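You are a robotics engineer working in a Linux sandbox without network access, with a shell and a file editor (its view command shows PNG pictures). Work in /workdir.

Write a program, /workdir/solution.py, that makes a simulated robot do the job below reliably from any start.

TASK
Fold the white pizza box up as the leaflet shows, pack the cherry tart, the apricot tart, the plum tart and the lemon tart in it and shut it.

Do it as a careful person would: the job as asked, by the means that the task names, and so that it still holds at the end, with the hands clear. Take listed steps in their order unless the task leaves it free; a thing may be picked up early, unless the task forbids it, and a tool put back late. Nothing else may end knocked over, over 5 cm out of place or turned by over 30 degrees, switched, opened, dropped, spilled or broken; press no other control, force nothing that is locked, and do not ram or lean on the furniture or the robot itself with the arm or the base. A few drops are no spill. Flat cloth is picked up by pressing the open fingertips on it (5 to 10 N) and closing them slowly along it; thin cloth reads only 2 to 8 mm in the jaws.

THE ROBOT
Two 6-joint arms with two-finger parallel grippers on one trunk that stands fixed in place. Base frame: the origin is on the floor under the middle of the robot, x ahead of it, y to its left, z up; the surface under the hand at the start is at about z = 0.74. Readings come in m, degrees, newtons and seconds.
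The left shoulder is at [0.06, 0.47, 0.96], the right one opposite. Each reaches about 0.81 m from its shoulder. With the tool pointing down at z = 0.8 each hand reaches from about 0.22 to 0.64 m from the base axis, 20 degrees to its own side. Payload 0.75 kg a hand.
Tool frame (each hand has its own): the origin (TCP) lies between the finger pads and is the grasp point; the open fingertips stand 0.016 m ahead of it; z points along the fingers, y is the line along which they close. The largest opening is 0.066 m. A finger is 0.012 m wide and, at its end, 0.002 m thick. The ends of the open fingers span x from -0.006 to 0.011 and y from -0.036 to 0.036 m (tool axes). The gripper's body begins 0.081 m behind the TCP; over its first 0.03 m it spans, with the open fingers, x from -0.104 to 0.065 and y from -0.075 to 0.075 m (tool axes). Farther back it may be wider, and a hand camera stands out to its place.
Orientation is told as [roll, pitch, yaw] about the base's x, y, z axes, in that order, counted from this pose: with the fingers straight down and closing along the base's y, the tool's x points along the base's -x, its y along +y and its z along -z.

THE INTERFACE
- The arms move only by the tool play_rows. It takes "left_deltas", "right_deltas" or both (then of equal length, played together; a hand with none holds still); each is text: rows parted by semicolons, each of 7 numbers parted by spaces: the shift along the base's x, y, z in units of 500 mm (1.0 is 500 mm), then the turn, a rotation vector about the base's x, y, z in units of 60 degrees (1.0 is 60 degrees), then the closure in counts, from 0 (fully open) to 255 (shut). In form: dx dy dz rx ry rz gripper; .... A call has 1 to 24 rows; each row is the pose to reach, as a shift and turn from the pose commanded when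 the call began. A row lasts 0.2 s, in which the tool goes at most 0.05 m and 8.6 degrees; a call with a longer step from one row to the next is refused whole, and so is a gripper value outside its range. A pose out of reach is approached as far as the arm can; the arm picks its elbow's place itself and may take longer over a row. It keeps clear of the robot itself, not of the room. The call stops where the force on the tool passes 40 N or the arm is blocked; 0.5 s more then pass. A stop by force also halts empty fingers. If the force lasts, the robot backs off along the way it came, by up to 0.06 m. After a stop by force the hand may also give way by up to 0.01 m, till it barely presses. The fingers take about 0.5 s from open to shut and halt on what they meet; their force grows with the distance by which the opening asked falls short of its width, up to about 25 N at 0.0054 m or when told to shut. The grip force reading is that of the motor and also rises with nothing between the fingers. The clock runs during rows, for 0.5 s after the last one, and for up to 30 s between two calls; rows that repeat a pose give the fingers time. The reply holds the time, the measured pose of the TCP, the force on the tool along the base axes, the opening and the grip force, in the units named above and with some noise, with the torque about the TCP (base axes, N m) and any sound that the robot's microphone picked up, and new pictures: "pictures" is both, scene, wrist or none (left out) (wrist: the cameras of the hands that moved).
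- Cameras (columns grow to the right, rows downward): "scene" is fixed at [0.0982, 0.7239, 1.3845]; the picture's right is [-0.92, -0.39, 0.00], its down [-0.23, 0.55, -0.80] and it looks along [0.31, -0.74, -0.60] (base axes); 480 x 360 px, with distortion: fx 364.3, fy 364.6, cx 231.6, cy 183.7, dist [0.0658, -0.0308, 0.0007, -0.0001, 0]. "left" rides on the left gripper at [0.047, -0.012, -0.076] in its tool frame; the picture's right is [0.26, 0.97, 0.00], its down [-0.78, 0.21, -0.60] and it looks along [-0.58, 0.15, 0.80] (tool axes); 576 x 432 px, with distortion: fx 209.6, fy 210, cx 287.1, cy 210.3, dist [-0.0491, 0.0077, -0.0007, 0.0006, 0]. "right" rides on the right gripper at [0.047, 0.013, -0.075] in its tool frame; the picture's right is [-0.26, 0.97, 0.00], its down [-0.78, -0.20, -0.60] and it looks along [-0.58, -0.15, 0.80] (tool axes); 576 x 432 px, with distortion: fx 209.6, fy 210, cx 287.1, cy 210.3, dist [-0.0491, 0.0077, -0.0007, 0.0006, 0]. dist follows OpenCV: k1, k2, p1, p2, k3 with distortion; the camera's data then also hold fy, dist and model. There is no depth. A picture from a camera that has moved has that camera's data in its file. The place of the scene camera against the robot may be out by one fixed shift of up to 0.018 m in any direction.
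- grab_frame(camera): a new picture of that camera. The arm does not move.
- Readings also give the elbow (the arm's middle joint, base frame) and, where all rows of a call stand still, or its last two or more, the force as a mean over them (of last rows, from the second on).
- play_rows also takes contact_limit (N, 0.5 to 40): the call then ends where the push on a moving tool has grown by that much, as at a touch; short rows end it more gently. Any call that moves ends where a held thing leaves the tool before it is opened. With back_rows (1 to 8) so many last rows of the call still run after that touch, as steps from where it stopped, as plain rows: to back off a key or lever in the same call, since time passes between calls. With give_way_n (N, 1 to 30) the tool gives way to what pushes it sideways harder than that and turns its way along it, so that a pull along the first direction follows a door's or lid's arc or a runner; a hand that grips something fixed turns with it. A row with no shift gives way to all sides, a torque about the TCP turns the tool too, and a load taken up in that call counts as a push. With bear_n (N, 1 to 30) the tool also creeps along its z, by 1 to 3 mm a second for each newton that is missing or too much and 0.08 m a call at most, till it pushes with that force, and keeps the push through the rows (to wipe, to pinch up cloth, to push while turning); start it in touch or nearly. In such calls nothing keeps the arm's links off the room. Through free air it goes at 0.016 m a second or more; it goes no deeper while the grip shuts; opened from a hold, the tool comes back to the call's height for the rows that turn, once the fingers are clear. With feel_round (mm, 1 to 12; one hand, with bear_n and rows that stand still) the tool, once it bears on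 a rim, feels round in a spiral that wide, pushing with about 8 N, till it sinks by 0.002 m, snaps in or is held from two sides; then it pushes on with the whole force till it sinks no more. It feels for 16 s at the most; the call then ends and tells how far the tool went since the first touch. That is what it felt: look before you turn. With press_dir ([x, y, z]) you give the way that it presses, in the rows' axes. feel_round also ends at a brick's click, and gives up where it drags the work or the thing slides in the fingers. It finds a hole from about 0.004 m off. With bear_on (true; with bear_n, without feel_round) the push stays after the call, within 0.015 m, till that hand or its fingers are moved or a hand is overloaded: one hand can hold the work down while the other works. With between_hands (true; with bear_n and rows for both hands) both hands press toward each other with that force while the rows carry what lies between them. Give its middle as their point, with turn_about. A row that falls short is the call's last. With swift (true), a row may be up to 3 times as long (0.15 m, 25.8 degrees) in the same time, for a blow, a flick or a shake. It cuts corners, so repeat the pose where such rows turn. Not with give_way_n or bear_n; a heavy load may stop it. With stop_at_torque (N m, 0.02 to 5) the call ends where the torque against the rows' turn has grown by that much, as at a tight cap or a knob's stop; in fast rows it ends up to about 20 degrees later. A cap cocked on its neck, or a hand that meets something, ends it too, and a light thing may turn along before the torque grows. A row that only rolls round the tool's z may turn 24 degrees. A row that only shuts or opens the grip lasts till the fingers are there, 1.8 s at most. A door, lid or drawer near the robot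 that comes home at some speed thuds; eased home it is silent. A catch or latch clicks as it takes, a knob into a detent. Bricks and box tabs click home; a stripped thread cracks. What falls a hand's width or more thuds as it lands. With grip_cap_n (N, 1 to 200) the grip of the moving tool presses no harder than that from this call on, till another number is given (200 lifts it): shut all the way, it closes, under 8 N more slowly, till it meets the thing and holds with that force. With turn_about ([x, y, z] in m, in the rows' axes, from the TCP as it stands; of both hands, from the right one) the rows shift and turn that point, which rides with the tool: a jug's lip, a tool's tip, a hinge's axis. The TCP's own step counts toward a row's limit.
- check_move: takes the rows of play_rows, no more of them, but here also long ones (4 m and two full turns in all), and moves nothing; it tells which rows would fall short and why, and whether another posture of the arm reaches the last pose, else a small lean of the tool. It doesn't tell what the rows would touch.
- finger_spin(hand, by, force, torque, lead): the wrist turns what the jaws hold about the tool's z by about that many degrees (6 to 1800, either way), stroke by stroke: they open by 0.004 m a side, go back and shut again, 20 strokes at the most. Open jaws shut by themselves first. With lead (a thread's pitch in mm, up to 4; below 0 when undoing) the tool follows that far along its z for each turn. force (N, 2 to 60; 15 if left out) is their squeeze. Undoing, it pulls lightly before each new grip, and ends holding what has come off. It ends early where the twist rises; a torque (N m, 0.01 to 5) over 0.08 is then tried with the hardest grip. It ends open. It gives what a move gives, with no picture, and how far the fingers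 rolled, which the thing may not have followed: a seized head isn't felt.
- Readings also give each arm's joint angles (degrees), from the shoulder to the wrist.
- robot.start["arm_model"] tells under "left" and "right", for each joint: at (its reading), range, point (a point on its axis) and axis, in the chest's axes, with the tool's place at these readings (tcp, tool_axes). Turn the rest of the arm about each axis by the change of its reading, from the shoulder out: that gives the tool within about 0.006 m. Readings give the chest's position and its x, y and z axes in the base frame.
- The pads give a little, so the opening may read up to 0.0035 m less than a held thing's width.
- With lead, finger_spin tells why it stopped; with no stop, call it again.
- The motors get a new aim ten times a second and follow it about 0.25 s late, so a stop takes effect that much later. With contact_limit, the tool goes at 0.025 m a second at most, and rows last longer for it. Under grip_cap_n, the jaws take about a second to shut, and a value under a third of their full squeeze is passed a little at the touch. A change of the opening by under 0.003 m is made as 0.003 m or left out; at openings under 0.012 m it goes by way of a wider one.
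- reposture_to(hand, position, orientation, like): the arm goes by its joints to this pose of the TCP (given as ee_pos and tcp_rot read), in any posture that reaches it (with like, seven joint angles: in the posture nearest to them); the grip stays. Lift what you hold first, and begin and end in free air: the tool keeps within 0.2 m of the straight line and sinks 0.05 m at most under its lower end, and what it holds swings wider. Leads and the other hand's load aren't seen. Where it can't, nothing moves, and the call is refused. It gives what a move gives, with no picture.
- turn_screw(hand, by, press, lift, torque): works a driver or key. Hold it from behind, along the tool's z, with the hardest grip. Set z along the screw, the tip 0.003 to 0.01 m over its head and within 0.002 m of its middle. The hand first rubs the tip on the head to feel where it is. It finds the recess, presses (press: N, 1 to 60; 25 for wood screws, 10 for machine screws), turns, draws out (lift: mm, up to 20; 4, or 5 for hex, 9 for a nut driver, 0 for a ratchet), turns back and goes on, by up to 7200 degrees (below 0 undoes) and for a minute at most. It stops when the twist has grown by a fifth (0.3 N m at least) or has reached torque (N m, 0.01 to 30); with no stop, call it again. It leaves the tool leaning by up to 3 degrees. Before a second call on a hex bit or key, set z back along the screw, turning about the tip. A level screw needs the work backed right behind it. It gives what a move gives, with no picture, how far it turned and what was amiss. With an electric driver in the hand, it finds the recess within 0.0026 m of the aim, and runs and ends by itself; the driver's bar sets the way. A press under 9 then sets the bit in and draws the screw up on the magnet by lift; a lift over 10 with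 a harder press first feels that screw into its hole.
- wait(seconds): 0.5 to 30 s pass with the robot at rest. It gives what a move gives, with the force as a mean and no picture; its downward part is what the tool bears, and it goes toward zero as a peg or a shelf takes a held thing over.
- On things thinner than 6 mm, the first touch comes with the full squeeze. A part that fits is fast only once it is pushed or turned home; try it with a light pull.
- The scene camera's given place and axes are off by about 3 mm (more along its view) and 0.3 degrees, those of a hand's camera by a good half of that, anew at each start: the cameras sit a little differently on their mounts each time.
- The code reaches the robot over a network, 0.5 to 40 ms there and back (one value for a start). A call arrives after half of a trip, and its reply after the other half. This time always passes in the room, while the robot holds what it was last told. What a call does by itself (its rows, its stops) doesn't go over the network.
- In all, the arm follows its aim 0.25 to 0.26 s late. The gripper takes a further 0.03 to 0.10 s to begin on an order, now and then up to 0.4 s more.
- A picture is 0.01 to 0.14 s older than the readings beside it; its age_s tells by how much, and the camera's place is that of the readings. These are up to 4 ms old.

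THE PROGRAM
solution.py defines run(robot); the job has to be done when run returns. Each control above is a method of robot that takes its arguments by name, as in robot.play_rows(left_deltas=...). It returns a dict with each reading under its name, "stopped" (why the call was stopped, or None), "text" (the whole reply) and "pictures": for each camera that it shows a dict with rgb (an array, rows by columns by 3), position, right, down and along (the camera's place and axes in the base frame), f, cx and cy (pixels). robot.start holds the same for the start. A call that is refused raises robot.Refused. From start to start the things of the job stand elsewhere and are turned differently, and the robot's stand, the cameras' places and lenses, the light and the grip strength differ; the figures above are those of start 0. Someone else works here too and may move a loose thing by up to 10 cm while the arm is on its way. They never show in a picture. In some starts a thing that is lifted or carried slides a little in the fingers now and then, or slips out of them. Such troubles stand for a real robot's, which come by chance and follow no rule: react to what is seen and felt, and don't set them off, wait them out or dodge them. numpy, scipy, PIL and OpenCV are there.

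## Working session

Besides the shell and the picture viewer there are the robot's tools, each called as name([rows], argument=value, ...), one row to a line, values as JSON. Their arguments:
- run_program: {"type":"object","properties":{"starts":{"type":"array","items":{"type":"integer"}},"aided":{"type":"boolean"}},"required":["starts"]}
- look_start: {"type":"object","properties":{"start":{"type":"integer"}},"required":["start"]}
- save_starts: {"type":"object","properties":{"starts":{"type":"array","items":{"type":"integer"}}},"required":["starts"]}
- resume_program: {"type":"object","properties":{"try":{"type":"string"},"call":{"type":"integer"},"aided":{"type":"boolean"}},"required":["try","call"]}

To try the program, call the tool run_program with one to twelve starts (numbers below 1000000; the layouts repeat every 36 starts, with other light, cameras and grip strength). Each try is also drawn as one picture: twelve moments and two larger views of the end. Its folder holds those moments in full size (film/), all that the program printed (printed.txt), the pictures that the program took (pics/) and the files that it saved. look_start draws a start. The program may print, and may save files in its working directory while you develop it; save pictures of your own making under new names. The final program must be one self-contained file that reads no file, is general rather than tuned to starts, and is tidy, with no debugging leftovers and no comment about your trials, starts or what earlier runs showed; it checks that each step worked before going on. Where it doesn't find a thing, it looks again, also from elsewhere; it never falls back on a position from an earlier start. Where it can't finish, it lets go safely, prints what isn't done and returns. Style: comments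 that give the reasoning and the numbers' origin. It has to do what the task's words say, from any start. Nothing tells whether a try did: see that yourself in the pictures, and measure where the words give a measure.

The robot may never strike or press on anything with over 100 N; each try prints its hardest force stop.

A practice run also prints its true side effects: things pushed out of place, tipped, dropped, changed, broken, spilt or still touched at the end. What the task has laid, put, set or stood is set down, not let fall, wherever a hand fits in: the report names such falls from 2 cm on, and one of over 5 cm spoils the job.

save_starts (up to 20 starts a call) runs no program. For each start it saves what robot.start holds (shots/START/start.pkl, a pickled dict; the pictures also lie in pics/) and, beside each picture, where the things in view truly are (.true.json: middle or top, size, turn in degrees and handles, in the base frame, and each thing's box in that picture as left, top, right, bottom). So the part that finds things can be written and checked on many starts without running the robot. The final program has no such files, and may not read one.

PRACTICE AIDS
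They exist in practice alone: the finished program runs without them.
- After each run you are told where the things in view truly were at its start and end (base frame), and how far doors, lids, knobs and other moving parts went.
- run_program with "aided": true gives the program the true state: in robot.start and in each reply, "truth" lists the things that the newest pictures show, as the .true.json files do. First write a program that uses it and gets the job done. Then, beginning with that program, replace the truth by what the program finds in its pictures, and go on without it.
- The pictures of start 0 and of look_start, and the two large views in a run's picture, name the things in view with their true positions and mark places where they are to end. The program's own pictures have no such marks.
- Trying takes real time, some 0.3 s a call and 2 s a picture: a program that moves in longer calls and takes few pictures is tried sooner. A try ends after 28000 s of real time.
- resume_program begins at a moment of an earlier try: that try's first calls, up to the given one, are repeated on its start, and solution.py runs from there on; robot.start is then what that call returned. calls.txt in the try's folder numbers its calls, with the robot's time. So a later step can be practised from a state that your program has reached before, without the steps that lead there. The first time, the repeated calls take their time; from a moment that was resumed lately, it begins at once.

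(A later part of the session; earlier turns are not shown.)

run_program(starts=[198,199,200,201,202,203,204,205,206,207,208,209])

```text
start 198: the program ran to its end; ended at 1323 s after 741 calls; force stops 0; side effects: none; picture: runs/152_start198/film.png
truly, at the start (base frame, m): white pizza box middle [0.378, 0.066, 0.741], turned -1.0 degrees; cherry tart middle [0.446, 0.526, 0.751], turned -41.0 degrees; white pizza box inside top [0.378, 0.068, 0.743], turned -1.0 degrees; apricot tart middle [0.429, -0.252, 0.751], turned 35.0 degrees; plum tart middle [0.613, 0.407, 0.751], turned 104.0 degrees; lemon tart middle [0.452, -0.405, 0.751], turned -103.0 degrees; white pizza box inner wall middle [0.375, -0.109, 0.741], turned to 0.0 degrees (shut 90.0, open 0.0); white pizza box wall top middle [0.375, -0.082, 0.741], turned to -0.0 degrees (shut 90.0, open 0.0); white pizza box front wall middle [0.376, -0.055, 0.741], turned to -0.0 degrees (shut 90.0, open 0.0); white pizza box right front ear middle [0.491, -0.058, 0.741], turned to -0.0 degrees (shut 90.0, open 0.0); white pizza box back wall middle [0.38, 0.187, 0.741], turned to -0.0 degrees (shut 90.0, open 0.0); white pizza box left front ear middle [0.26, -0.054, 0.741], turned to -0.0 degrees (shut 90.0, open 0.0); white pizza box left back ear middle [0.264, 0.188, 0.741], turned to 0.0 degrees (shut 90.0, open 0.0); white pizza box lid middle [0.382, 0.302, 0.741], turned to 0.0 degrees (shut 90.0, open 0.0); white pizza box right back ear middle [0.495, 0.184, 0.741], turned to 0.0 degrees (shut 90.0, open 0.0); white pizza box left lid wing middle [0.276, 0.307, 0.741], turned to 0.0 degrees (shut 90.0, open 0.0)
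truly, at the end (base frame, m): white pizza box inside top [0.419, -0.036, 0.743], turned -2.0 degrees; white pizza box wall top middle [0.416, -0.131, 0.79], turned to 89.6 degrees (shut 90.0, open 0.0); white pizza box front wall middle [0.416, -0.135, 0.766], turned to 89.4 degrees (shut 90.0, open 0.0); white pizza box inner wall middle [0.416, -0.128, 0.766], turned to 90.1 degrees (shut 90.0, open 0.0)
truly, parts that move: white pizza box inner wall turns from 90 (shut) to 0 (open) degrees: 0 at the start, 0 to 108.7 on the way, 90.1 at the end; white pizza box wall top turns from 90 (shut) to 0 (open) degrees: -0 at the start, -0.2 to 109.2 on the way, 89.6 at the end; white pizza box front wall turns from 90 (shut) to 0 (open) degrees: -0 at the start, -0.2 to 91.2 on the way, 89.4 at the end; white pizza box right front ear turns from 90 (shut) to 0 (open) degrees: -0 at the start, -8.7 to 145.9 on the way, 89.6 at the end; white pizza box back wall turns from 90 (shut) to 0 (open) degrees: -0 at the start, -0.5 to 90.5 on the way, 87.5 at the end; white pizza box left front ear turns from 90 (shut) to 0 (open) degrees: -0 at the start, -8.5 to 146.9 on the way, 89.6 at the end; white pizza box left back ear turns from 90 (shut) to 0 (open) degrees: 0 at the start, -8.7 to 167.2 on the way, 89.5 at the end; white pizza box lid turns from 90 (shut) to 0 (open) degrees: 0 at the start, -1.3 to 94.4 on the way, 94.4 at the end
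While packing the lemon tart: stopped in row 6 (right hand): the held thing left the tool; the commanded pose is now the measured one.
The box is folded, packed and shut.

start 199: the program ran to its end; ended at 1242 s after 717 calls; force stops 0; side effects: none; picture: runs/152_start199/film.png
truly, at the start (base frame, m): white pizza box middle [0.434, -0.038, 0.741], turned -7.0 degrees; cherry tart middle [0.334, 0.377, 0.751], turned -48.0 degrees; white pizza box inside top [0.434, -0.036, 0.743], turned -7.0 degrees; apricot tart middle [0.408, -0.364, 0.751], turned -104.0 degrees; plum tart middle [0.538, 0.384, 0.751], turned -39.0 degrees; lemon tart middle [0.49, -0.32, 0.751], turned 179.0 degrees; white pizza box left lid wing middle [0.359, 0.213, 0.741], turned to 0.0 degrees (shut 90.0, open 0.0); white pizza box lid middle [0.464, 0.196, 0.741], turned to 0.0 degrees (shut 90.0, open 0.0); white pizza box left back ear middle [0.335, 0.096, 0.741], turned to 0.0 degrees (shut 90.0, open 0.0); white pizza box back wall middle [0.449, 0.082, 0.741], turned to -0.0 degrees (shut 90.0, open 0.0); white pizza box left front ear middle [0.304, -0.145, 0.741], turned to -0.0 degrees (shut 90.0, open 0.0); white pizza box left side middle [0.319, -0.024, 0.741], turned to 0.0 degrees (shut 90.0, open 0.0); white pizza box front wall middle [0.419, -0.158, 0.741], turned to -0.0 degrees (shut 90.0, open 0.0); white pizza box lid flap middle [0.477, 0.307, 0.741], turned to 0.0 degrees (shut 90.0, open 0.0); white pizza box wall top middle [0.416, -0.185, 0.741], turned to -0.0 degrees (shut 90.0, open 0.0); white pizza box inner wall middle [0.412, -0.212, 0.741], turned to 0.0 degrees (shut 90.0, open 0.0)
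truly, at the end (base frame, m): white pizza box inside top [0.416, -0.037, 0.743], turned -3.0 degrees; white pizza box wall top middle [0.411, -0.132, 0.79], turned to 86.4 degrees (shut 90.0, open 0.0); white pizza box front wall middle [0.411, -0.135, 0.766], turned to 89.4 degrees (shut 90.0, open 0.0); white pizza box inner wall middle [0.411, -0.128, 0.766], turned to 93.1 degrees (shut 90.0, open 0.0); white pizza box back wall middle [0.422, 0.059, 0.766], turned to 87.5 degrees (shut 90.0, open 0.0)
truly, parts that move: white pizza box left lid wing turns from 90 (shut) to 0 (open) degrees: 0 at the start, 0 to 162.1 on the way, 88.3 at the end; white pizza box lid turns from 90 (shut) to 0 (open) degrees: 0 at the start, -1.3 to 94.6 on the way, 94.6 at the end; white pizza box left back ear turns from 90 (shut) to 0 (open) degrees: 0 at the start, -8.4 to 163.8 on the way, 89.4 at the end; white pizza box back wall turns from 90 (shut) to 0 (open) degrees: -0 at the start, -0.5 to 90.5 on the way, 87.5 at the end; white pizza box left front ear turns from 90 (shut) to 0 (open) degrees: -0 at the start, -8.3 to 147 on the way, 89.6 at the end; white pizza box left side turns from 90 (shut) to 0 (open) degrees: 0 at the start, 0 to 140.8 on the way, 89.6 at the end; white pizza box front wall turns from 90 (shut) to 0 (open) degrees: -0 at the start, -0.3 to 90.5 on the way, 89.4 at the end; white pizza box lid flap turns from 90 (shut) to 0 (open) degrees: 0 at the start, 0 to 104.5 on the way, 84.8 at the end
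While placing the blank: the lemon tart has been moved.
The box is folded, packed and shut.

start 200: the program ran to its end; ended at 1461 s after 812 calls; force stops 2, the hardest at 40 N; side effects: none; picture: runs/152_start200/film.png
truly, at the start (base frame, m): white pizza box middle [0.375, 0.028, 0.741], turned 32.0 degrees; cherry tart middle [0.385, 0.393, 0.751], turned -178.0 degrees; white pizza box inside top [0.374, 0.029, 0.743], turned 32.0 degrees; apricot tart middle [0.443, -0.255, 0.751], turned -21.0 degrees; plum tart middle [0.433, 0.31, 0.751], turned -84.0 degrees; lemon tart middle [0.274, -0.356, 0.751], turned -7.0 degrees; white pizza box back wall middle [0.311, 0.13, 0.741], turned to -0.0 degrees (shut 90.0, open 0.0); white pizza box left front ear middle [0.341, -0.137, 0.741], turned to -0.0 degrees (shut 90.0, open 0.0); white pizza box right back ear middle [0.409, 0.191, 0.741], turned to 0.0 degrees (shut 90.0, open 0.0); white pizza box lid middle [0.25, 0.228, 0.741], turned to -0.0 degrees (shut 90.0, open 0.0); white pizza box right lid wing middle [0.338, 0.287, 0.741], turned to 0.0 degrees (shut 90.0, open 0.0); white pizza box left back ear middle [0.213, 0.069, 0.741], turned to 0.0 degrees (shut 90.0, open 0.0); white pizza box left side middle [0.276, -0.033, 0.741], turned to 0.0 degrees (shut 90.0, open 0.0); white pizza box front wall middle [0.438, -0.075, 0.741], turned to -0.0 degrees (shut 90.0, open 0.0); white pizza box wall top middle [0.453, -0.098, 0.741], turned to -0.0 degrees (shut 90.0, open 0.0); white pizza box inner wall middle [0.467, -0.121, 0.741], turned to 0.0 degrees (shut 90.0, open 0.0)
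truly, at the end (base frame, m): white pizza box inside top [0.425, -0.041, 0.743], turned -3.0 degrees; white pizza box wall top middle [0.421, -0.136, 0.79], turned to 85.5 degrees (shut 90.0, open 0.0); white pizza box front wall middle [0.42, -0.14, 0.766], turned to 89.5 degrees (shut 90.0, open 0.0); white pizza box inner wall middle [0.421, -0.133, 0.766], turned to 95.1 degrees (shut 90.0, open 0.0)
truly, parts that move: white pizza box back wall turns from 90 (shut) to 0 (open) degrees: -0 at the start, -3.6 to 90.5 on the way, 87.5 at the end; white pizza box left front ear turns from 90 (shut) to 0 (open) degrees: -0 at the start, -7.6 to 147.4 on the way, 89.6 at the end; white pizza box right back ear turns from 90 (shut) to 0 (open) degrees: 0 at the start, -6.4 to 169.2 on the way, 89.5 at the end; white pizza box lid turns from 90 (shut) to 0 (open) degrees: -0 at the start, -6.5 to 94.3 on the way, 94.3 at the end; white pizza box right lid wing turns from 90 (shut) to 0 (open) degrees: 0 at the start, 0 to 162.7 on the way, 87.8 at the end; white pizza box left back ear turns from 90 (shut) to 0 (open) degrees: 0 at the start, -7.7 to 163.6 on the way, 89.5 at the end; white pizza box left side turns from 90 (shut) to 0 (open) degrees: 0 at the start, 0 to 140.4 on the way, 89.5 at the end; white pizza box front wall turns from 90 (shut) to 0 (open) degrees: -0 at the start, -0.2 to 89.9 on the way, 89.5 at the end
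While bending the side-: stopped in row 5 (right hand): the force on the tool passed its limit at 40 N (the readings are from after the stop); the commanded pose is now the measured one.
While bending the wing-: stopped in row 2 (left hand): the force on the tool passed its limit at 40 N (the readings are from after the stop); the commanded pose is now the measured one.
The wing- hangs on the fingertip.
The wing- hangs on the fingertip.
The wing- hangs on the fingertip.
The box is folded, packed and shut.

start 201: the program ran to its end; ended at 1650 s after 926 calls; force stops 2, the hardest at 40 N; side effects: none; picture: runs/152_start201/film.png
truly, at the start (base frame, m): white pizza box middle [0.434, -0.171, 0.741], turned 23.0 degrees; cherry tart middle [0.39, 0.402, 0.751], turned -170.0 degrees; white pizza box inside top [0.433, -0.169, 0.743], turned 23.0 degrees; apricot tart middle [0.405, -0.471, 0.751], turned 91.0 degrees; plum tart middle [0.326, 0.291, 0.751], turned -99.0 degrees; lemon tart middle [0.582, -0.445, 0.751], turned 114.0 degrees; white pizza box lid middle [0.341, 0.046, 0.741], turned to -0.0 degrees (shut 90.0, open 0.0); white pizza box lid flap middle [0.298, 0.149, 0.741], turned to 0.0 degrees (shut 90.0, open 0.0); white pizza box right lid wing middle [0.437, 0.091, 0.741], turned to 0.0 degrees (shut 90.0, open 0.0); white pizza box left lid wing middle [0.243, 0.008, 0.741], turned to 0.0 degrees (shut 90.0, open 0.0); white pizza box left side middle [0.328, -0.216, 0.741], turned to 0.0 degrees (shut 90.0, open 0.0); white pizza box left front ear middle [0.376, -0.329, 0.741], turned to -0.0 degrees (shut 90.0, open 0.0); white pizza box back wall middle [0.387, -0.06, 0.741], turned to -0.0 degrees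 (shut 90.0, open 0.0); white pizza box front wall middle [0.481, -0.282, 0.741], turned to -0.0 degrees (shut 90.0, open 0.0); white pizza box right back ear middle [0.493, -0.015, 0.741], turned to 0.0 degrees (shut 90.0, open 0.0); white pizza box wall top middle [0.492, -0.307, 0.741], turned to -0.0 degrees (shut 90.0, open 0.0)
truly, at the end (base frame, m): white pizza box wall top middle [0.401, -0.131, 0.79], turned to 85.3 degrees (shut 90.0, open 0.0); white pizza box front wall middle [0.401, -0.134, 0.766], turned to 89.4 degrees (shut 90.0, open 0.0); white pizza box inner wall middle [0.402, -0.127, 0.766], turned to 93.8 degrees (shut 90.0, open 0.0); white pizza box back wall middle [0.411, 0.06, 0.766], turned to 87.5 degrees (shut 90.0, open 0.0)
truly, parts that move: white pizza box lid turns from 90 (shut) to 0 (open) degrees: -0 at the start, -1.2 to 94.6 on the way, 94.5 at the end; white pizza box lid flap turns from 90 (shut) to 0 (open) degrees: 0 at the start, 0 to 132.9 on the way, 85.2 at the end; white pizza box right lid wing turns from 90 (shut) to 0 (open) degrees: 0 at the start, 0 to 161.5 on the way, 87.8 at the end; white pizza box left lid wing turns from 90 (shut) to 0 (open) degrees: 0 at the start, 0 to 162.4 on the way, 88.3 at the end; white pizza box left side turns from 90 (shut) to 0 (open) degrees: 0 at the start, 0 to 141.6 on the way, 89.6 at the end; white pizza box left front ear turns from 90 (shut) to 0 (open) degrees: -0 at the start, -8.9 to 144.4 on the way, 89.6 at the end; white pizza box back wall turns from 90 (shut) to 0 (open) degrees: -0 at the start, -0.7 to 90.5 on the way, 87.5 at the end; white pizza box front wall turns from 90 (shut) to 0 (open) degrees: -0 at the start, -0.2 to 90.5 on the way, 89.4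 at the end
While bending the inner: stopped in row 5 (right hand): the force on the tool passed its limit at 40 N (the readings are from after the stop); the commanded pose is now the measured one.
While bending the wing+: stopped in row 1 (left hand): the force on the tool passed its limit at 40 N (the readings are from after the stop); the commanded pose is now the measured one.
While folding the lid's wings: the wing+ does not stay up.
The box is folded, packed and shut.

start 202: the program ran to its end; ended at 1218 s after 696 calls; force stops 0; side effects: none; picture: runs/152_start202/film.png
truly, at the start (base frame, m): white pizza box middle [0.433, -0.052, 0.741], turned 6.0 degrees; cherry tart middle [0.504, 0.412, 0.751], turned 147.0 degrees; white pizza box inside top [0.433, -0.05, 0.743], turned 6.0 degrees; apricot tart middle [0.319, -0.343, 0.751], turned 64.0 degrees; plum tart middle [0.359, 0.401, 0.751], turned -90.0 degrees; lemon tart middle [0.466, -0.283, 0.751], turned 17.0 degrees; white pizza box lid middle [0.408, 0.183, 0.741], turned to 0.0 degrees (shut 90.0, open 0.0); white pizza box left lid wing middle [0.302, 0.175, 0.741], turned to 0.0 degrees (shut 90.0, open 0.0); white pizza box back wall middle [0.42, 0.068, 0.741], turned to -0.0 degrees (shut 90.0, open 0.0); white pizza box lid flap middle [0.395, 0.294, 0.741], turned to 0.0 degrees (shut 90.0, open 0.0); white pizza box right lid wing middle [0.512, 0.198, 0.741], turned to 0.0 degrees (shut 90.0, open 0.0); white pizza box left back ear middle [0.305, 0.055, 0.741], turned to 0.0 degrees (shut 90.0, open 0.0); white pizza box left side middle [0.318, -0.064, 0.741], turned to 0.0 degrees (shut 90.0, open 0.0); white pizza box right back ear middle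 [0.535, 0.08, 0.741], turned to 0.0 degrees (shut 90.0, open 0.0); white pizza box left front ear middle [0.332, -0.186, 0.741], turned to -0.0 degrees (shut 90.0, open 0.0); white pizza box front wall middle [0.446, -0.172, 0.741], turned to -0.0 degrees (shut 90.0, open 0.0)
truly, at the end (base frame, m): white pizza box inside top [0.421, -0.03, 0.743], turned -1.0 degrees; white pizza box wall top middle [0.419, -0.125, 0.79], turned to 81.8 degrees (shut 90.0, open 0.0); white pizza box front wall middle [0.419, -0.129, 0.766], turned to 89.5 degrees (shut 90.0, open 0.0); white pizza box inner wall middle [0.419, -0.121, 0.767], turned to 97.3 degrees (shut 90.0, open 0.0); white pizza box back wall middle [0.424, 0.066, 0.766], turned to 87.5 degrees (shut 90.0, open 0.0)
truly, parts that move: white pizza box lid turns from 90 (shut) to 0 (open) degrees: 0 at the start, -1.4 to 94.6 on the way, 94.6 at the end; white pizza box left lid wing turns from 90 (shut) to 0 (open) degrees: 0 at the start, 0 to 158.6 on the way, 87.8 at the end; white pizza box back wall turns from 90 (shut) to 0 (open) degrees: -0 at the start, -0.6 to 90.5 on the way, 87.5 at the end; white pizza box lid flap turns from 90 (shut) to 0 (open) degrees: 0 at the start, 0 to 108.4 on the way, 85.1 at the end; white pizza box right lid wing turns from 90 (shut) to 0 (open) degrees: 0 at the start, 0 to 160.2 on the way, 87.8 at the end; white pizza box left back ear turns from 90 (shut) to 0 (open) degrees: 0 at the start, -9.4 to 160.8 on the way, 89.6 at the end; white pizza box left side turns from 90 (shut) to 0 (open) degrees: 0 at the start, 0 to 141.6 on the way, 89.6 at the end; white pizza box right back ear turns from 90 (shut) to 0 (open) degrees: 0 at the start, -7.9 to 169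 on the way, 89.7 at the end
The box is folded, packed and shut.

start 203: the program ran to its end; ended at 1309 s after 761 calls; force stops 0; side effects: none; picture: runs/152_start203/film.png
truly, at the start (base frame, m): white pizza box middle [0.378, -0.105, 0.741], turned 21.0 degrees; cherry tart middle [0.233, 0.311, 0.751], turned 131.0 degrees; white pizza box inside top [0.378, -0.104, 0.743], turned 21.0 degrees; apricot tart middle [0.341, -0.454, 0.751], turned -116.0 degrees; plum tart middle [0.34, 0.315, 0.751], turned -159.0 degrees; lemon tart middle [0.573, -0.438, 0.751], turned 83.0 degrees; white pizza box inner wall middle [0.44, -0.269, 0.741], turned to 0.0 degrees (shut 90.0, open 0.0); white pizza box wall top middle [0.43, -0.244, 0.741], turned to -0.0 degrees (shut 90.0, open 0.0); white pizza box front wall middle [0.421, -0.218, 0.741], turned to -0.0 degrees (shut 90.0, open 0.0); white pizza box lid middle [0.296, 0.116, 0.741], turned to 0.0 degrees (shut 90.0, open 0.0); white pizza box back wall middle [0.336, 0.008, 0.741], turned to -0.0 degrees (shut 90.0, open 0.0); white pizza box right lid wing middle [0.394, 0.156, 0.741], turned to 0.0 degrees (shut 90.0, open 0.0); white pizza box right back ear middle [0.444, 0.048, 0.741], turned to 0.0 degrees (shut 90.0, open 0.0); white pizza box right front ear middle [0.53, -0.179, 0.741], turned to -0.0 degrees (shut 90.0, open 0.0); white pizza box left front ear middle [0.313, -0.26, 0.741], turned to -0.0 degrees (shut 90.0, open 0.0); white pizza box left lid wing middle [0.195, 0.082, 0.741], turned to 0.0 degrees (shut 90.0, open 0.0)
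truly, at the end (base frame, m): white pizza box inside top [0.415, -0.035, 0.743], turned -2.0 degrees; white pizza box wall top middle [0.412, -0.13, 0.79], turned to 84.8 degrees (shut 90.0, open 0.0); white pizza box front wall middle [0.412, -0.133, 0.766], turned to 89.4 degrees (shut 90.0, open 0.0); white pizza box inner wall middle [0.412, -0.126, 0.766], turned to 94.3 degrees (shut 90.0, open 0.0)
truly, parts that move: white pizza box inner wall turns from 90 (shut) to 0 (open) degrees: 0 at the start, 0 to 110.6 on the way, 94.3 at the end; white pizza box wall top turns from 90 (shut) to 0 (open) degrees: -0 at the start, -0.2 to 107.1 on the way, 84.8 at the end; white pizza box front wall turns from 90 (shut) to 0 (open) degrees: -0 at the start, -0.2 to 91.5 on the way, 89.4 at the end; white pizza box lid turns from 90 (shut) to 0 (open) degrees: 0 at the start, -1.4 to 94.3 on the way, 94.2 at the end; white pizza box back wall turns from 90 (shut) to 0 (open) degrees: -0 at the start, -0.9 to 90.5 on the way, 87.5 at the end; white pizza box right lid wing turns from 90 (shut) to 0 (open) degrees: 0 at the start, 0 to 158 on the way, 87.8 at the end; white pizza box right back ear turns from 90 (shut) to 0 (open) degrees: 0 at the start, -10 to 168.4 on the way, 89.7 at the end; white pizza box right front ear turns from 90 (shut) to 0 (open) degrees: -0 at the start, -9.9 to 148.2 on the way, 89.6 at the end
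While packing the lemon tart: the lemon tart has been moved.
The box is folded, packed and shut.

start 204: the program ran to its end; ended at 1205 s after 685 calls; force stops 0; side effects: none; picture: runs/152_start204/film.png
truly, at the start (base frame, m): white pizza box middle [0.386, -0.046, 0.741], turned 18.0 degrees; cherry tart middle [0.398, 0.374, 0.751], turned -65.0 degrees; white pizza box inside top [0.386, -0.045, 0.743], turned 18.0 degrees; apricot tart middle [0.41, -0.424, 0.751], turned 125.0 degrees; plum tart middle [0.551, 0.295, 0.751], turned -167.0 degrees; lemon tart middle [0.609, -0.405, 0.751], turned -50.0 degrees; white pizza box back wall middle [0.348, 0.068, 0.741], turned to -0.0 degrees (shut 90.0, open 0.0); white pizza box front wall middle [0.425, -0.161, 0.741], turned to -0.0 degrees (shut 90.0, open 0.0); white pizza box wall top middle [0.433, -0.187, 0.741], turned to -0.0 degrees (shut 90.0, open 0.0); white pizza box left front ear middle [0.316, -0.199, 0.741], turned to -0.0 degrees (shut 90.0, open 0.0); white pizza box inner wall middle [0.442, -0.212, 0.741], turned to 0.0 degrees (shut 90.0, open 0.0); white pizza box lid middle [0.311, 0.178, 0.741], turned to 0.0 degrees (shut 90.0, open 0.0); white pizza box left back ear middle [0.239, 0.031, 0.741], turned to 0.0 degrees (shut 90.0, open 0.0); white pizza box right back ear middle [0.458, 0.104, 0.741], turned to 0.0 degrees (shut 90.0, open 0.0); white pizza box left lid wing middle [0.21, 0.147, 0.741], turned to 0.0 degrees (shut 90.0, open 0.0); white pizza box right lid wing middle [0.411, 0.214, 0.741], turned to 0.0 degrees (shut 90.0, open 0.0)
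truly, at the end (base frame, m): white pizza box inside top [0.406, -0.032, 0.743], turned -2.0 degrees; white pizza box wall top middle [0.402, -0.127, 0.79], turned to 89.8 degrees (shut 90.0, open 0.0); white pizza box front wall middle [0.402, -0.131, 0.766], turned to 89.4 degrees (shut 90.0, open 0.0); white pizza box inner wall middle [0.402, -0.124, 0.766], turned to 90.4 degrees (shut 90.0, open 0.0); white pizza box back wall middle [0.409, 0.064, 0.766], turned to 87.5 degrees (shut 90.0, open 0.0)
truly, parts that move: white pizza box back wall turns from 90 (shut) to 0 (open) degrees: -0 at the start, -0.5 to 90.5 on the way, 87.5 at the end; white pizza box front wall turns from 90 (shut) to 0 (open) degrees: -0 at the start, -0.2 to 90.9 on the way, 89.4 at the end; white pizza box wall top turns from 90 (shut) to 0 (open) degrees: -0 at the start, -0.6 to 107.8 on the way, 89.8 at the end; white pizza box left front ear turns from 90 (shut) to 0 (open) degrees: -0 at the start, -8.5 to 149.3 on the way, 89.6 at the end; white pizza box inner wall turns from 90 (shut) to 0 (open) degrees: 0 at the start, 0 to 110.5 on the way, 90.4 at the end; white pizza box lid turns from 90 (shut) to 0 (open) degrees: 0 at the start, -1.4 to 94.4 on the way, 94.4 at the end; white pizza box left back ear turns from 90 (shut) to 0 (open) degrees: 0 at the start, -8.6 to 163.8 on the way, 89.4 at the end; white pizza box right back ear turns from 90 (shut) to 0 (open) degrees: 0 at the start, -8.3 to 168.7 on the way, 89.4 at the end
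The box is folded, packed and shut.

start 205: the program ran to its end; ended at 1544 s after 928 calls; force stops 2, the hardest at 40 N; side effects: none; picture: runs/152_start205/film.png
truly, at the start (base frame, m): white pizza box middle [0.379, -0.05, 0.741], turned 8.0 degrees; cherry tart middle [0.429, 0.393, 0.751], turned 160.0 degrees; white pizza box inside top [0.379, -0.048, 0.743], turned 8.0 degrees; apricot tart middle [0.333, -0.447, 0.751], turned 126.0 degrees; plum tart middle [0.543, 0.351, 0.751], turned -66.0 degrees; lemon tart middle [0.652, -0.234, 0.751], turned -169.0 degrees; white pizza box lid middle [0.344, 0.184, 0.741], turned to 0.0 degrees (shut 90.0, open 0.0); white pizza box back wall middle [0.361, 0.07, 0.741], turned to -0.0 degrees (shut 90.0, open 0.0); white pizza box left side middle [0.265, -0.067, 0.741], turned to 0.0 degrees (shut 90.0, open 0.0); white pizza box left lid wing middle [0.239, 0.172, 0.741], turned to 0.0 degrees (shut 90.0, open 0.0); white pizza box left front ear middle [0.283, -0.188, 0.741], turned to -0.0 degrees (shut 90.0, open 0.0); white pizza box left back ear middle [0.247, 0.052, 0.741], turned to 0.0 degrees (shut 90.0, open 0.0); white pizza box right lid wing middle [0.448, 0.203, 0.741], turned to 0.0 degrees (shut 90.0, open 0.0); white pizza box front wall middle [0.397, -0.169, 0.741], turned to -0.0 degrees (shut 90.0, open 0.0); white pizza box lid flap middle [0.328, 0.294, 0.741], turned to 0.0 degrees (shut 90.0, open 0.0); white pizza box right back ear middle [0.476, 0.086, 0.741], turned to 0.0 degrees (shut 90.0, open 0.0)
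truly, at the end (base frame, m): white pizza box inside top [0.422, -0.043, 0.743], turned -1.0 degrees; white pizza box wall top middle [0.421, -0.138, 0.79], turned to 85.5 degrees (shut 90.0, open 0.0); white pizza box front wall middle [0.421, -0.142, 0.766], turned to 89.4 degrees (shut 90.0, open 0.0); white pizza box inner wall middle [0.421, -0.134, 0.766], turned to 93.7 degrees (shut 90.0, open 0.0); pizza box leaflet middle [0.747, 0.166, 0.873], turned -82.0 degrees
truly, parts that move: white pizza box lid turns from 90 (shut) to 0 (open) degrees: 0 at the start, -1.3 to 94.6 on the way, 94.6 at the end; white pizza box back wall turns from 90 (shut) to 0 (open) degrees: -0 at the start, -1 to 90.5 on the way, 87.5 at the end; white pizza box left side turns from 90 (shut) to 0 (open) degrees: 0 at the start, 0 to 140.5 on the way, 89.6 at the end; white pizza box left lid wing turns from 90 (shut) to 0 (open) degrees: 0 at the start, 0 to 160 on the way, 87.9 at the end; white pizza box left front ear turns from 90 (shut) to 0 (open) degrees: -0 at the start, -12 to 144.1 on the way, 89.6 at the end; white pizza box left back ear turns from 90 (shut) to 0 (open) degrees: 0 at the start, -11.9 to 163.4 on the way, 89.5 at the end; white pizza box right lid wing turns from 90 (shut) to 0 (open) degrees: 0 at the start, 0 to 159.2 on the way, 87.8 at the end; white pizza box front wall turns from 90 (shut) to 0 (open) degrees: -0 at the start, -0.2 to 89.9 on the way, 89.4 at the end
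While folding and locking the front wall: the hem is not folded between the fingers.
While bending the flap: stopped in row 3 (left hand): the force on the tool passed its limit at 40 N (the readings are from after the stop); the commanded pose is now the measured one.
While bending the flap: the flap is not between the fingers.
While bending the flap: the flap is not between the fingers.
While folding the lid's flap: the box has slid from its station.
While bending the flap: stopped in row 8 (left hand): the force on the tool passed its limit at 40 N (the readings are from after the stop); the commanded pose is now the measured one.
While bending the flap: the flap is not between the fingers.
While bending the flap: the flap is not between the fingers.
While folding the lid's flap: the box has slid from its station.
The box is folded, packed and shut.

start 206: the program ran to its end; ended at 1334 s after 770 calls; force stops 0; side effects: none; picture: runs/152_start206/film.png
truly, at the start (base frame, m): white pizza box middle [0.42, 0.02, 0.741], turned -14.0 degrees; cherry tart middle [0.263, 0.307, 0.751], turned -2.0 degrees; white pizza box inside top [0.42, 0.022, 0.743], turned -14.0 degrees; apricot tart middle [0.31, -0.305, 0.751], turned 55.0 degrees; plum tart middle [0.285, 0.43, 0.751], turned -53.0 degrees; lemon tart middle [0.446, -0.408, 0.751], turned 130.0 degrees; white pizza box inner wall middle [0.377, -0.15, 0.741], turned to 0.0 degrees (shut 90.0, open 0.0); white pizza box wall top middle [0.383, -0.124, 0.741], turned to -0.0 degrees (shut 90.0, open 0.0); white pizza box front wall middle [0.39, -0.097, 0.741], turned to -0.0 degrees (shut 90.0, open 0.0); white pizza box right front ear middle [0.502, -0.127, 0.741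], turned to -0.0 degrees (shut 90.0, open 0.0); white pizza box left front ear middle [0.278, -0.071, 0.741], turned to -0.0 degrees (shut 90.0, open 0.0); white pizza box right side middle [0.532, -0.008, 0.741], turned to 0.0 degrees (shut 90.0, open 0.0); white pizza box left side middle [0.307, 0.048, 0.741], turned to 0.0 degrees (shut 90.0, open 0.0); white pizza box left back ear middle [0.337, 0.165, 0.741], turned to 0.0 degrees (shut 90.0, open 0.0); white pizza box left lid wing middle [0.375, 0.278, 0.741], turned to 0.0 degrees (shut 90.0, open 0.0); white pizza box back wall middle [0.449, 0.137, 0.741], turned to -0.0 degrees (shut 90.0, open 0.0)
truly, at the end (base frame, m): white pizza box inside top [0.417, -0.036, 0.743], turned -4.0 degrees; white pizza box wall top middle [0.41, -0.131, 0.79], turned to 84.0 degrees (shut 90.0, open 0.0); white pizza box front wall middle [0.41, -0.134, 0.766], turned to 89.4 degrees (shut 90.0, open 0.0); white pizza box inner wall middle [0.411, -0.127, 0.767], turned to 95.2 degrees (shut 90.0, open 0.0); white pizza box back wall middle [0.424, 0.06, 0.766], turned to 87.5 degrees (shut 90.0, open 0.0)
truly, parts that move: white pizza box inner wall turns from 90 (shut) to 0 (open) degrees: 0 at the start, 0 to 109.5 on the way, 95.2 at the end; white pizza box wall top turns from 90 (shut) to 0 (open) degrees: -0 at the start, -0.3 to 105.9 on the way, 84 at the end; white pizza box front wall turns from 90 (shut) to 0 (open) degrees: -0 at the start, -0.2 to 91.3 on the way, 89.4 at the end; white pizza box right front ear turns from 90 (shut) to 0 (open) degrees: -0 at the start, -9.3 to 148.9 on the way, 89.6 at the end; white pizza box left front ear turns from 90 (shut) to 0 (open) degrees: -0 at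 the start, -9.3 to 149.5 on the way, 89.6 at the end; white pizza box right side turns from 90 (shut) to 0 (open) degrees: 0 at the start, 0 to 141.8 on the way, 89.6 at the end; white pizza box left side turns from 90 (shut) to 0 (open) degrees: 0 at the start, 0 to 141.5 on the way, 89.6 at the end; white pizza box left back ear turns from 90 (shut) to 0 (open) degrees: 0 at the start, -9.4 to 164.8 on the way, 89.5 at the end
The box is folded, packed and shut.

start 207: the program ran to its end; ended at 1187 s after 684 calls; force stops 0; side effects: none; picture: runs/152_start207/film.png
truly, at the start (base frame, m): white pizza box middle [0.435, -0.112, 0.741], turned -6.0 degrees; cherry tart middle [0.437, 0.486, 0.751], turned 131.0 degrees; white pizza box inside top [0.435, -0.11, 0.743], turned -6.0 degrees; apricot tart middle [0.559, -0.45, 0.751], turned -118.0 degrees; plum tart middle [0.37, 0.331, 0.751], turned 153.0 degrees; lemon tart middle [0.396, -0.383, 0.751], turned -141.0 degrees; white pizza box left lid wing middle [0.357, 0.138, 0.741], turned to 0.0 degrees (shut 90.0, open 0.0); white pizza box left back ear middle [0.334, 0.02, 0.741], turned to 0.0 degrees (shut 90.0, open 0.0); white pizza box lid middle [0.462, 0.123, 0.741], turned to 0.0 degrees (shut 90.0, open 0.0); white pizza box lid flap middle [0.474, 0.233, 0.741], turned to 0.0 degrees (shut 90.0, open 0.0); white pizza box back wall middle [0.449, 0.008, 0.741], turned to -0.0 degrees (shut 90.0, open 0.0); white pizza box left front ear middle [0.307, -0.221, 0.741], turned to -0.0 degrees (shut 90.0, open 0.0); white pizza box left side middle [0.32, -0.099, 0.741], turned to 0.0 degrees (shut 90.0, open 0.0); white pizza box front wall middle [0.422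, -0.232, 0.741], turned to -0.0 degrees (shut 90.0, open 0.0); white pizza box wall top middle [0.418, -0.259, 0.741], turned to -0.0 degrees (shut 90.0, open 0.0); white pizza box inner wall middle [0.415, -0.286, 0.741], turned to 0.0 degrees (shut 90.0, open 0.0)
truly, at the end (base frame, m): white pizza box inside top [0.419, -0.043, 0.743], turned -4.0 degrees; white pizza box wall top middle [0.412, -0.138, 0.79], turned to 84.5 degrees (shut 90.0, open 0.0); white pizza box front wall middle [0.412, -0.142, 0.766], turned to 89.4 degrees (shut 90.0, open 0.0); white pizza box inner wall middle [0.413, -0.135, 0.767], turned to 94.9 degrees (shut 90.0, open 0.0)
truly, parts that move: white pizza box left lid wing turns from 90 (shut) to 0 (open) degrees: 0 at the start, 0 to 157.8 on the way, 86.9 at the end; white pizza box left back ear turns from 90 (shut) to 0 (open) degrees: 0 at the start, -9.4 to 166.3 on the way, 89.4 at the end; white pizza box lid turns from 90 (shut) to 0 (open) degrees: 0 at the start, -1.3 to 94.6 on the way, 94.6 at the end; white pizza box lid flap turns from 90 (shut) to 0 (open) degrees: 0 at the start, 0 to 107.1 on the way, 84.8 at the end; white pizza box back wall turns from 90 (shut) to 0 (open) degrees: -0 at the start, -0.5 to 90.5 on the way, 87.5 at the end; white pizza box left front ear turns from 90 (shut) to 0 (open) degrees: -0 at the start, -9.3 to 146.1 on the way, 89.6 at the end; white pizza box left side turns from 90 (shut) to 0 (open) degrees: 0 at the start, 0 to 141.6 on the way, 89.6 at the end; white pizza box front wall turns from 90 (shut) to 0 (open) degrees: -0 at the start, -0.2 to 91.2 on the way, 89.4 at the end
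The box is folded, packed and shut.

start 208: the program ran to its end; ended at 1310 s after 759 calls; force stops 0; side effects: none; picture: runs/152_start208/film.png
truly, at the start (base frame, m): white pizza box middle [0.423, -0.06, 0.741], turned -10.0 degrees; cherry tart middle [0.495, 0.477, 0.751], turned -35.0 degrees; white pizza box inside top [0.423, -0.058, 0.743], turned -10.0 degrees; apricot tart middle [0.376, -0.367, 0.751], turned -86.0 degrees; plum tart middle [0.335, 0.419, 0.751], turned 63.0 degrees; lemon tart middle [0.631, -0.32, 0.751], turned 42.0 degrees; white pizza box front wall middle [0.401, -0.179, 0.741], turned to -0.0 degrees (shut 90.0, open 0.0); white pizza box wall top middle [0.397, -0.206, 0.741], turned to -0.0 degrees (shut 90.0, open 0.0); white pizza box inner wall middle [0.392, -0.232, 0.741], turned to 0.0 degrees (shut 90.0, open 0.0); white pizza box left front ear middle [0.287, -0.159, 0.741], turned to -0.0 degrees (shut 90.0, open 0.0); white pizza box right front ear middle [0.515, -0.201, 0.741], turned to -0.0 degrees (shut 90.0, open 0.0); white pizza box left lid wing middle [0.362, 0.195, 0.741], turned to 0.0 degrees (shut 90.0, open 0.0); white pizza box left back ear middle [0.331, 0.079, 0.741], turned to 0.0 degrees (shut 90.0, open 0.0); white pizza box left side middle [0.309, -0.039, 0.741], turned to 0.0 degrees (shut 90.0, open 0.0); white pizza box right side middle [0.537, -0.08, 0.741], turned to 0.0 degrees (shut 90.0, open 0.0); white pizza box lid middle [0.465, 0.173, 0.741], turned to 0.0 degrees (shut 90.0, open 0.0)
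truly, at the end (base frame, m): white pizza box inside top [0.415, -0.035, 0.743], turned -5.0 degrees; white pizza box wall top middle [0.407, -0.13, 0.79], turned to 84.8 degrees (shut 90.0, open 0.0); white pizza box front wall middle [0.407, -0.133, 0.766], turned to 89.4 degrees (shut 90.0, open 0.0); white pizza box inner wall middle [0.407, -0.126, 0.767], turned to 94.5 degrees (shut 90.0, open 0.0); white pizza box back wall middle [0.423, 0.061, 0.766], turned to 87.5 degrees (shut 90.0, open 0.0)
truly, parts that move: white pizza box front wall turns from 90 (shut) to 0 (open) degrees: -0 at the start, -0.2 to 90.5 on the way, 89.4 at the end; white pizza box wall top turns from 90 (shut) to 0 (open) degrees: -0 at the start, -0.4 to 108.5 on the way, 84.8 at the end; white pizza box inner wall turns from 90 (shut) to 0 (open) degrees: 0 at the start, 0 to 109.6 on the way, 94.5 at the end; white pizza box left front ear turns from 90 (shut) to 0 (open) degrees: -0 at the start, -8.4 to 152.9 on the way, 89.6 at the end; white pizza box right front ear turns from 90 (shut) to 0 (open) degrees: -0 at the start, -8.2 to 147.8 on the way, 89.6 at the end; white pizza box left lid wing turns from 90 (shut) to 0 (open) degrees: 0 at the start, 0 to 160.8 on the way, 87.8 at the end; white pizza box left back ear turns from 90 (shut) to 0 (open) degrees: 0 at the start, -8.5 to 164.3 on the way, 89.6 at the end; white pizza box left side turns from 90 (shut) to 0 (open) degrees: 0 at the start, 0 to 140.9 on the way, 89.6 at the end
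While folding and locking the front wall: the tabs have not clicked into their slots.
While packing the apricot tart: the apricot tart has been moved.
The box is folded, packed and shut.

start 209: the program ran to its end; ended at 1307 s after 743 calls; force stops 2, the hardest at 40 N; side effects: none; picture: runs/152_start209/film.png
truly, at the start (base frame, m): white pizza box middle [0.359, -0.089, 0.741], turned 24.0 degrees; cherry tart middle [0.357, 0.329, 0.751], turned 38.0 degrees; white pizza box inside top [0.358, -0.088, 0.743], turned 24.0 degrees; apricot tart middle [0.341, -0.56, 0.751], turned 79.0 degrees; plum tart middle [0.545, 0.288, 0.751], turned 119.0 degrees; lemon tart middle [0.484, -0.46, 0.751], turned 174.0 degrees; white pizza box back wall middle [0.31, 0.021, 0.741], turned to -0.0 degrees (shut 90.0, open 0.0); white pizza box right back ear middle [0.416, 0.067, 0.741], turned to 0.0 degrees (shut 90.0, open 0.0); white pizza box lid middle [0.264, 0.127, 0.741], turned to -0.0 degrees (shut 90.0, open 0.0); white pizza box right side middle [0.465, -0.043, 0.741], turned to 0.0 degrees (shut 90.0, open 0.0); white pizza box left front ear middle [0.302, -0.248, 0.741], turned to -0.0 degrees (shut 90.0, open 0.0); white pizza box right lid wing middle [0.359, 0.172, 0.741], turned to 0.0 degrees (shut 90.0, open 0.0); white pizza box front wall middle [0.408, -0.2, 0.741], turned to -0.0 degrees (shut 90.0, open 0.0); white pizza box wall top middle [0.419, -0.225, 0.741], turned to -0.0 degrees (shut 90.0, open 0.0); white pizza box inner wall middle [0.429, -0.25, 0.741], turned to 0.0 degrees (shut 90.0, open 0.0); white pizza box left back ear middle [0.205, -0.026, 0.741], turned to 0.0 degrees (shut 90.0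, open 0.0)
truly, at the end (base frame, m): white pizza box inside top [0.419, -0.048, 0.743], turned -2.0 degrees; white pizza box wall top middle [0.417, -0.143, 0.79], turned to 83.9 degrees (shut 90.0, open 0.0); white pizza box front wall middle [0.417, -0.146, 0.766], turned to 89.4 degrees (shut 90.0, open 0.0); white pizza box inner wall middle [0.417, -0.139, 0.767], turned to 95.3 degrees (shut 90.0, open 0.0)
truly, parts that move: white pizza box back wall turns from 90 (shut) to 0 (open) degrees: -0 at the start, -0.6 to 90.5 on the way, 87.5 at the end; white pizza box right back ear turns from 90 (shut) to 0 (open) degrees: 0 at the start, -7.6 to 169.2 on the way, 89.9 at the end; white pizza box lid turns from 90 (shut) to 0 (open) degrees: -0 at the start, -1.5 to 94.6 on the way, 94.6 at the end; white pizza box right side turns from 90 (shut) to 0 (open) degrees: 0 at the start, 0 to 140.3 on the way, 89.6 at the end; white pizza box left front ear turns from 90 (shut) to 0 (open) degrees: -0 at the start, -9 to 146.1 on the way, 89.6 at the end; white pizza box right lid wing turns from 90 (shut) to 0 (open) degrees: 0 at the start, 0 to 158.9 on the way, 87.8 at the end; white pizza box front wall turns from 90 (shut) to 0 (open) degrees: -0 at the start, -0.2 to 90 on the way, 89.4 at the end; white pizza box wall top turns from 90 (shut) to 0 (open) degrees: -0 at the start, -0.4 to 108.4 on the way, 83.9 at the end
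While bending the wing-: stopped in row 4 (left hand): the force on the tool passed its limit at 40 N (the readings are from after the stop); the commanded pose is now the measured one.
While bending the wing-: stopped in row 5 (left hand): the force on the tool passed its limit at 40 N (the readings are from after the stop); the commanded pose is now the measured one.
While packing the lemon tart: the lemon tart has been moved.
The box is folded, packed and shut.
```

```bash
cd /workdir && python3 w/sheet.py 152; cat w/sheet.py | head -40; cat runs/152_start198/printed.txt; grep -n "left the tool" runs/152_start198/calls.txt | cut -c1-300; ls runs/152_start198 runs/152_start198/film; ls runs/152_start198/pics | tail -50
```

```text
exec(open('/workdir/w/lib.py').read())
import os
# sheet.py RUN : for each try, the hand picture that shows most tarts late on (packed) and the last close view
rows=[]
for d in sorted(glob.glob('/workdir/runs/%s_*'%sys.argv[1]),key=lambda s:int(s.split('start')[1])):
    fs=sorted(glob.glob(d+'/pics/*.png'),key=lambda f:int(os.path.basename(f).split('_')[0]))
    hand=[f for f in fs if 'scene' not in f]
    def warm(f):
        im=cv2.imread(f).astype(np.float32); w=(im[...,2]-im[...,0])/(im.sum(2)+30)
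        return (w[:300,120:460]>0.25).sum()
    late=hand[-12:]
    # the packed view: the one taken from before the box just before the lid is lowered, or the last put
    best=max(late[:9],key=warm)
    flip='43' in d or int(d.split('start')[1])%36==7
    last=[f for f in hand if ('left' if flip else 'right') in f][-1]
    ims=[cv2.resize(cv2.imread(f),(320,240),interpolation=cv2.INTER_AREA) for f in (best,last)]
    cv2.putText(ims[0],d.split('_')[-1],(3,14),0,0.5,(0,255,255),1)
    rows.append(np.hstack(ims))
while len(rows)%2: rows.append(np.zeros_like(rows[0]))
cv2.imwrite('/workdir/w/sheet.png',np.vstack([np.hstack(rows[i:i+2]) for i in range(0,len(rows),2)]))
While packing the lemon tart: stopped in row 6 (right hand): the held thing left the tool; the commanded pose is now the measured one.
The box is folded, packed and shut.
runs/152_start198:
calls.txt
film
film.png
pics
printed.txt
solution.py

runs/152_start198/film:
00_0s.png
01_45s.png
02_116s.png
03_191s.png
04_298s.png
05_540s.png
06_651s.png
07_894s.png
08_1045s.png
09_1148s.png
10_1301s.png
11_1323s.png
702_right.json
702_right.png
704_right.json
704_right.png
706_right.json
706_right.png
711_right.json
711_right.png
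712_scene.json
712_scene.png
730_scene.json
730_scene.png
731_left.json
731_left.png
732_right.json
732_right.png
736_right.json
736_right.png
738_right.json
738_right.png
740_right.json
740_right.png
745_right.json
745_right.png
746_scene.json
746_scene.png
750_right.json
750_right.png
755_scene.json
755_scene.png
756_right.json
756_right.png
765_scene.json
765_scene.png
766_right.json
766_right.png
782_scene.json
782_scene.png
783_left.json
783_left.png
784_right.json
784_right.png
789_right.json
789_right.png
790_scene.json
790_scene.png
791_left.json
791_left.png
792_right.json
792_right.png
```

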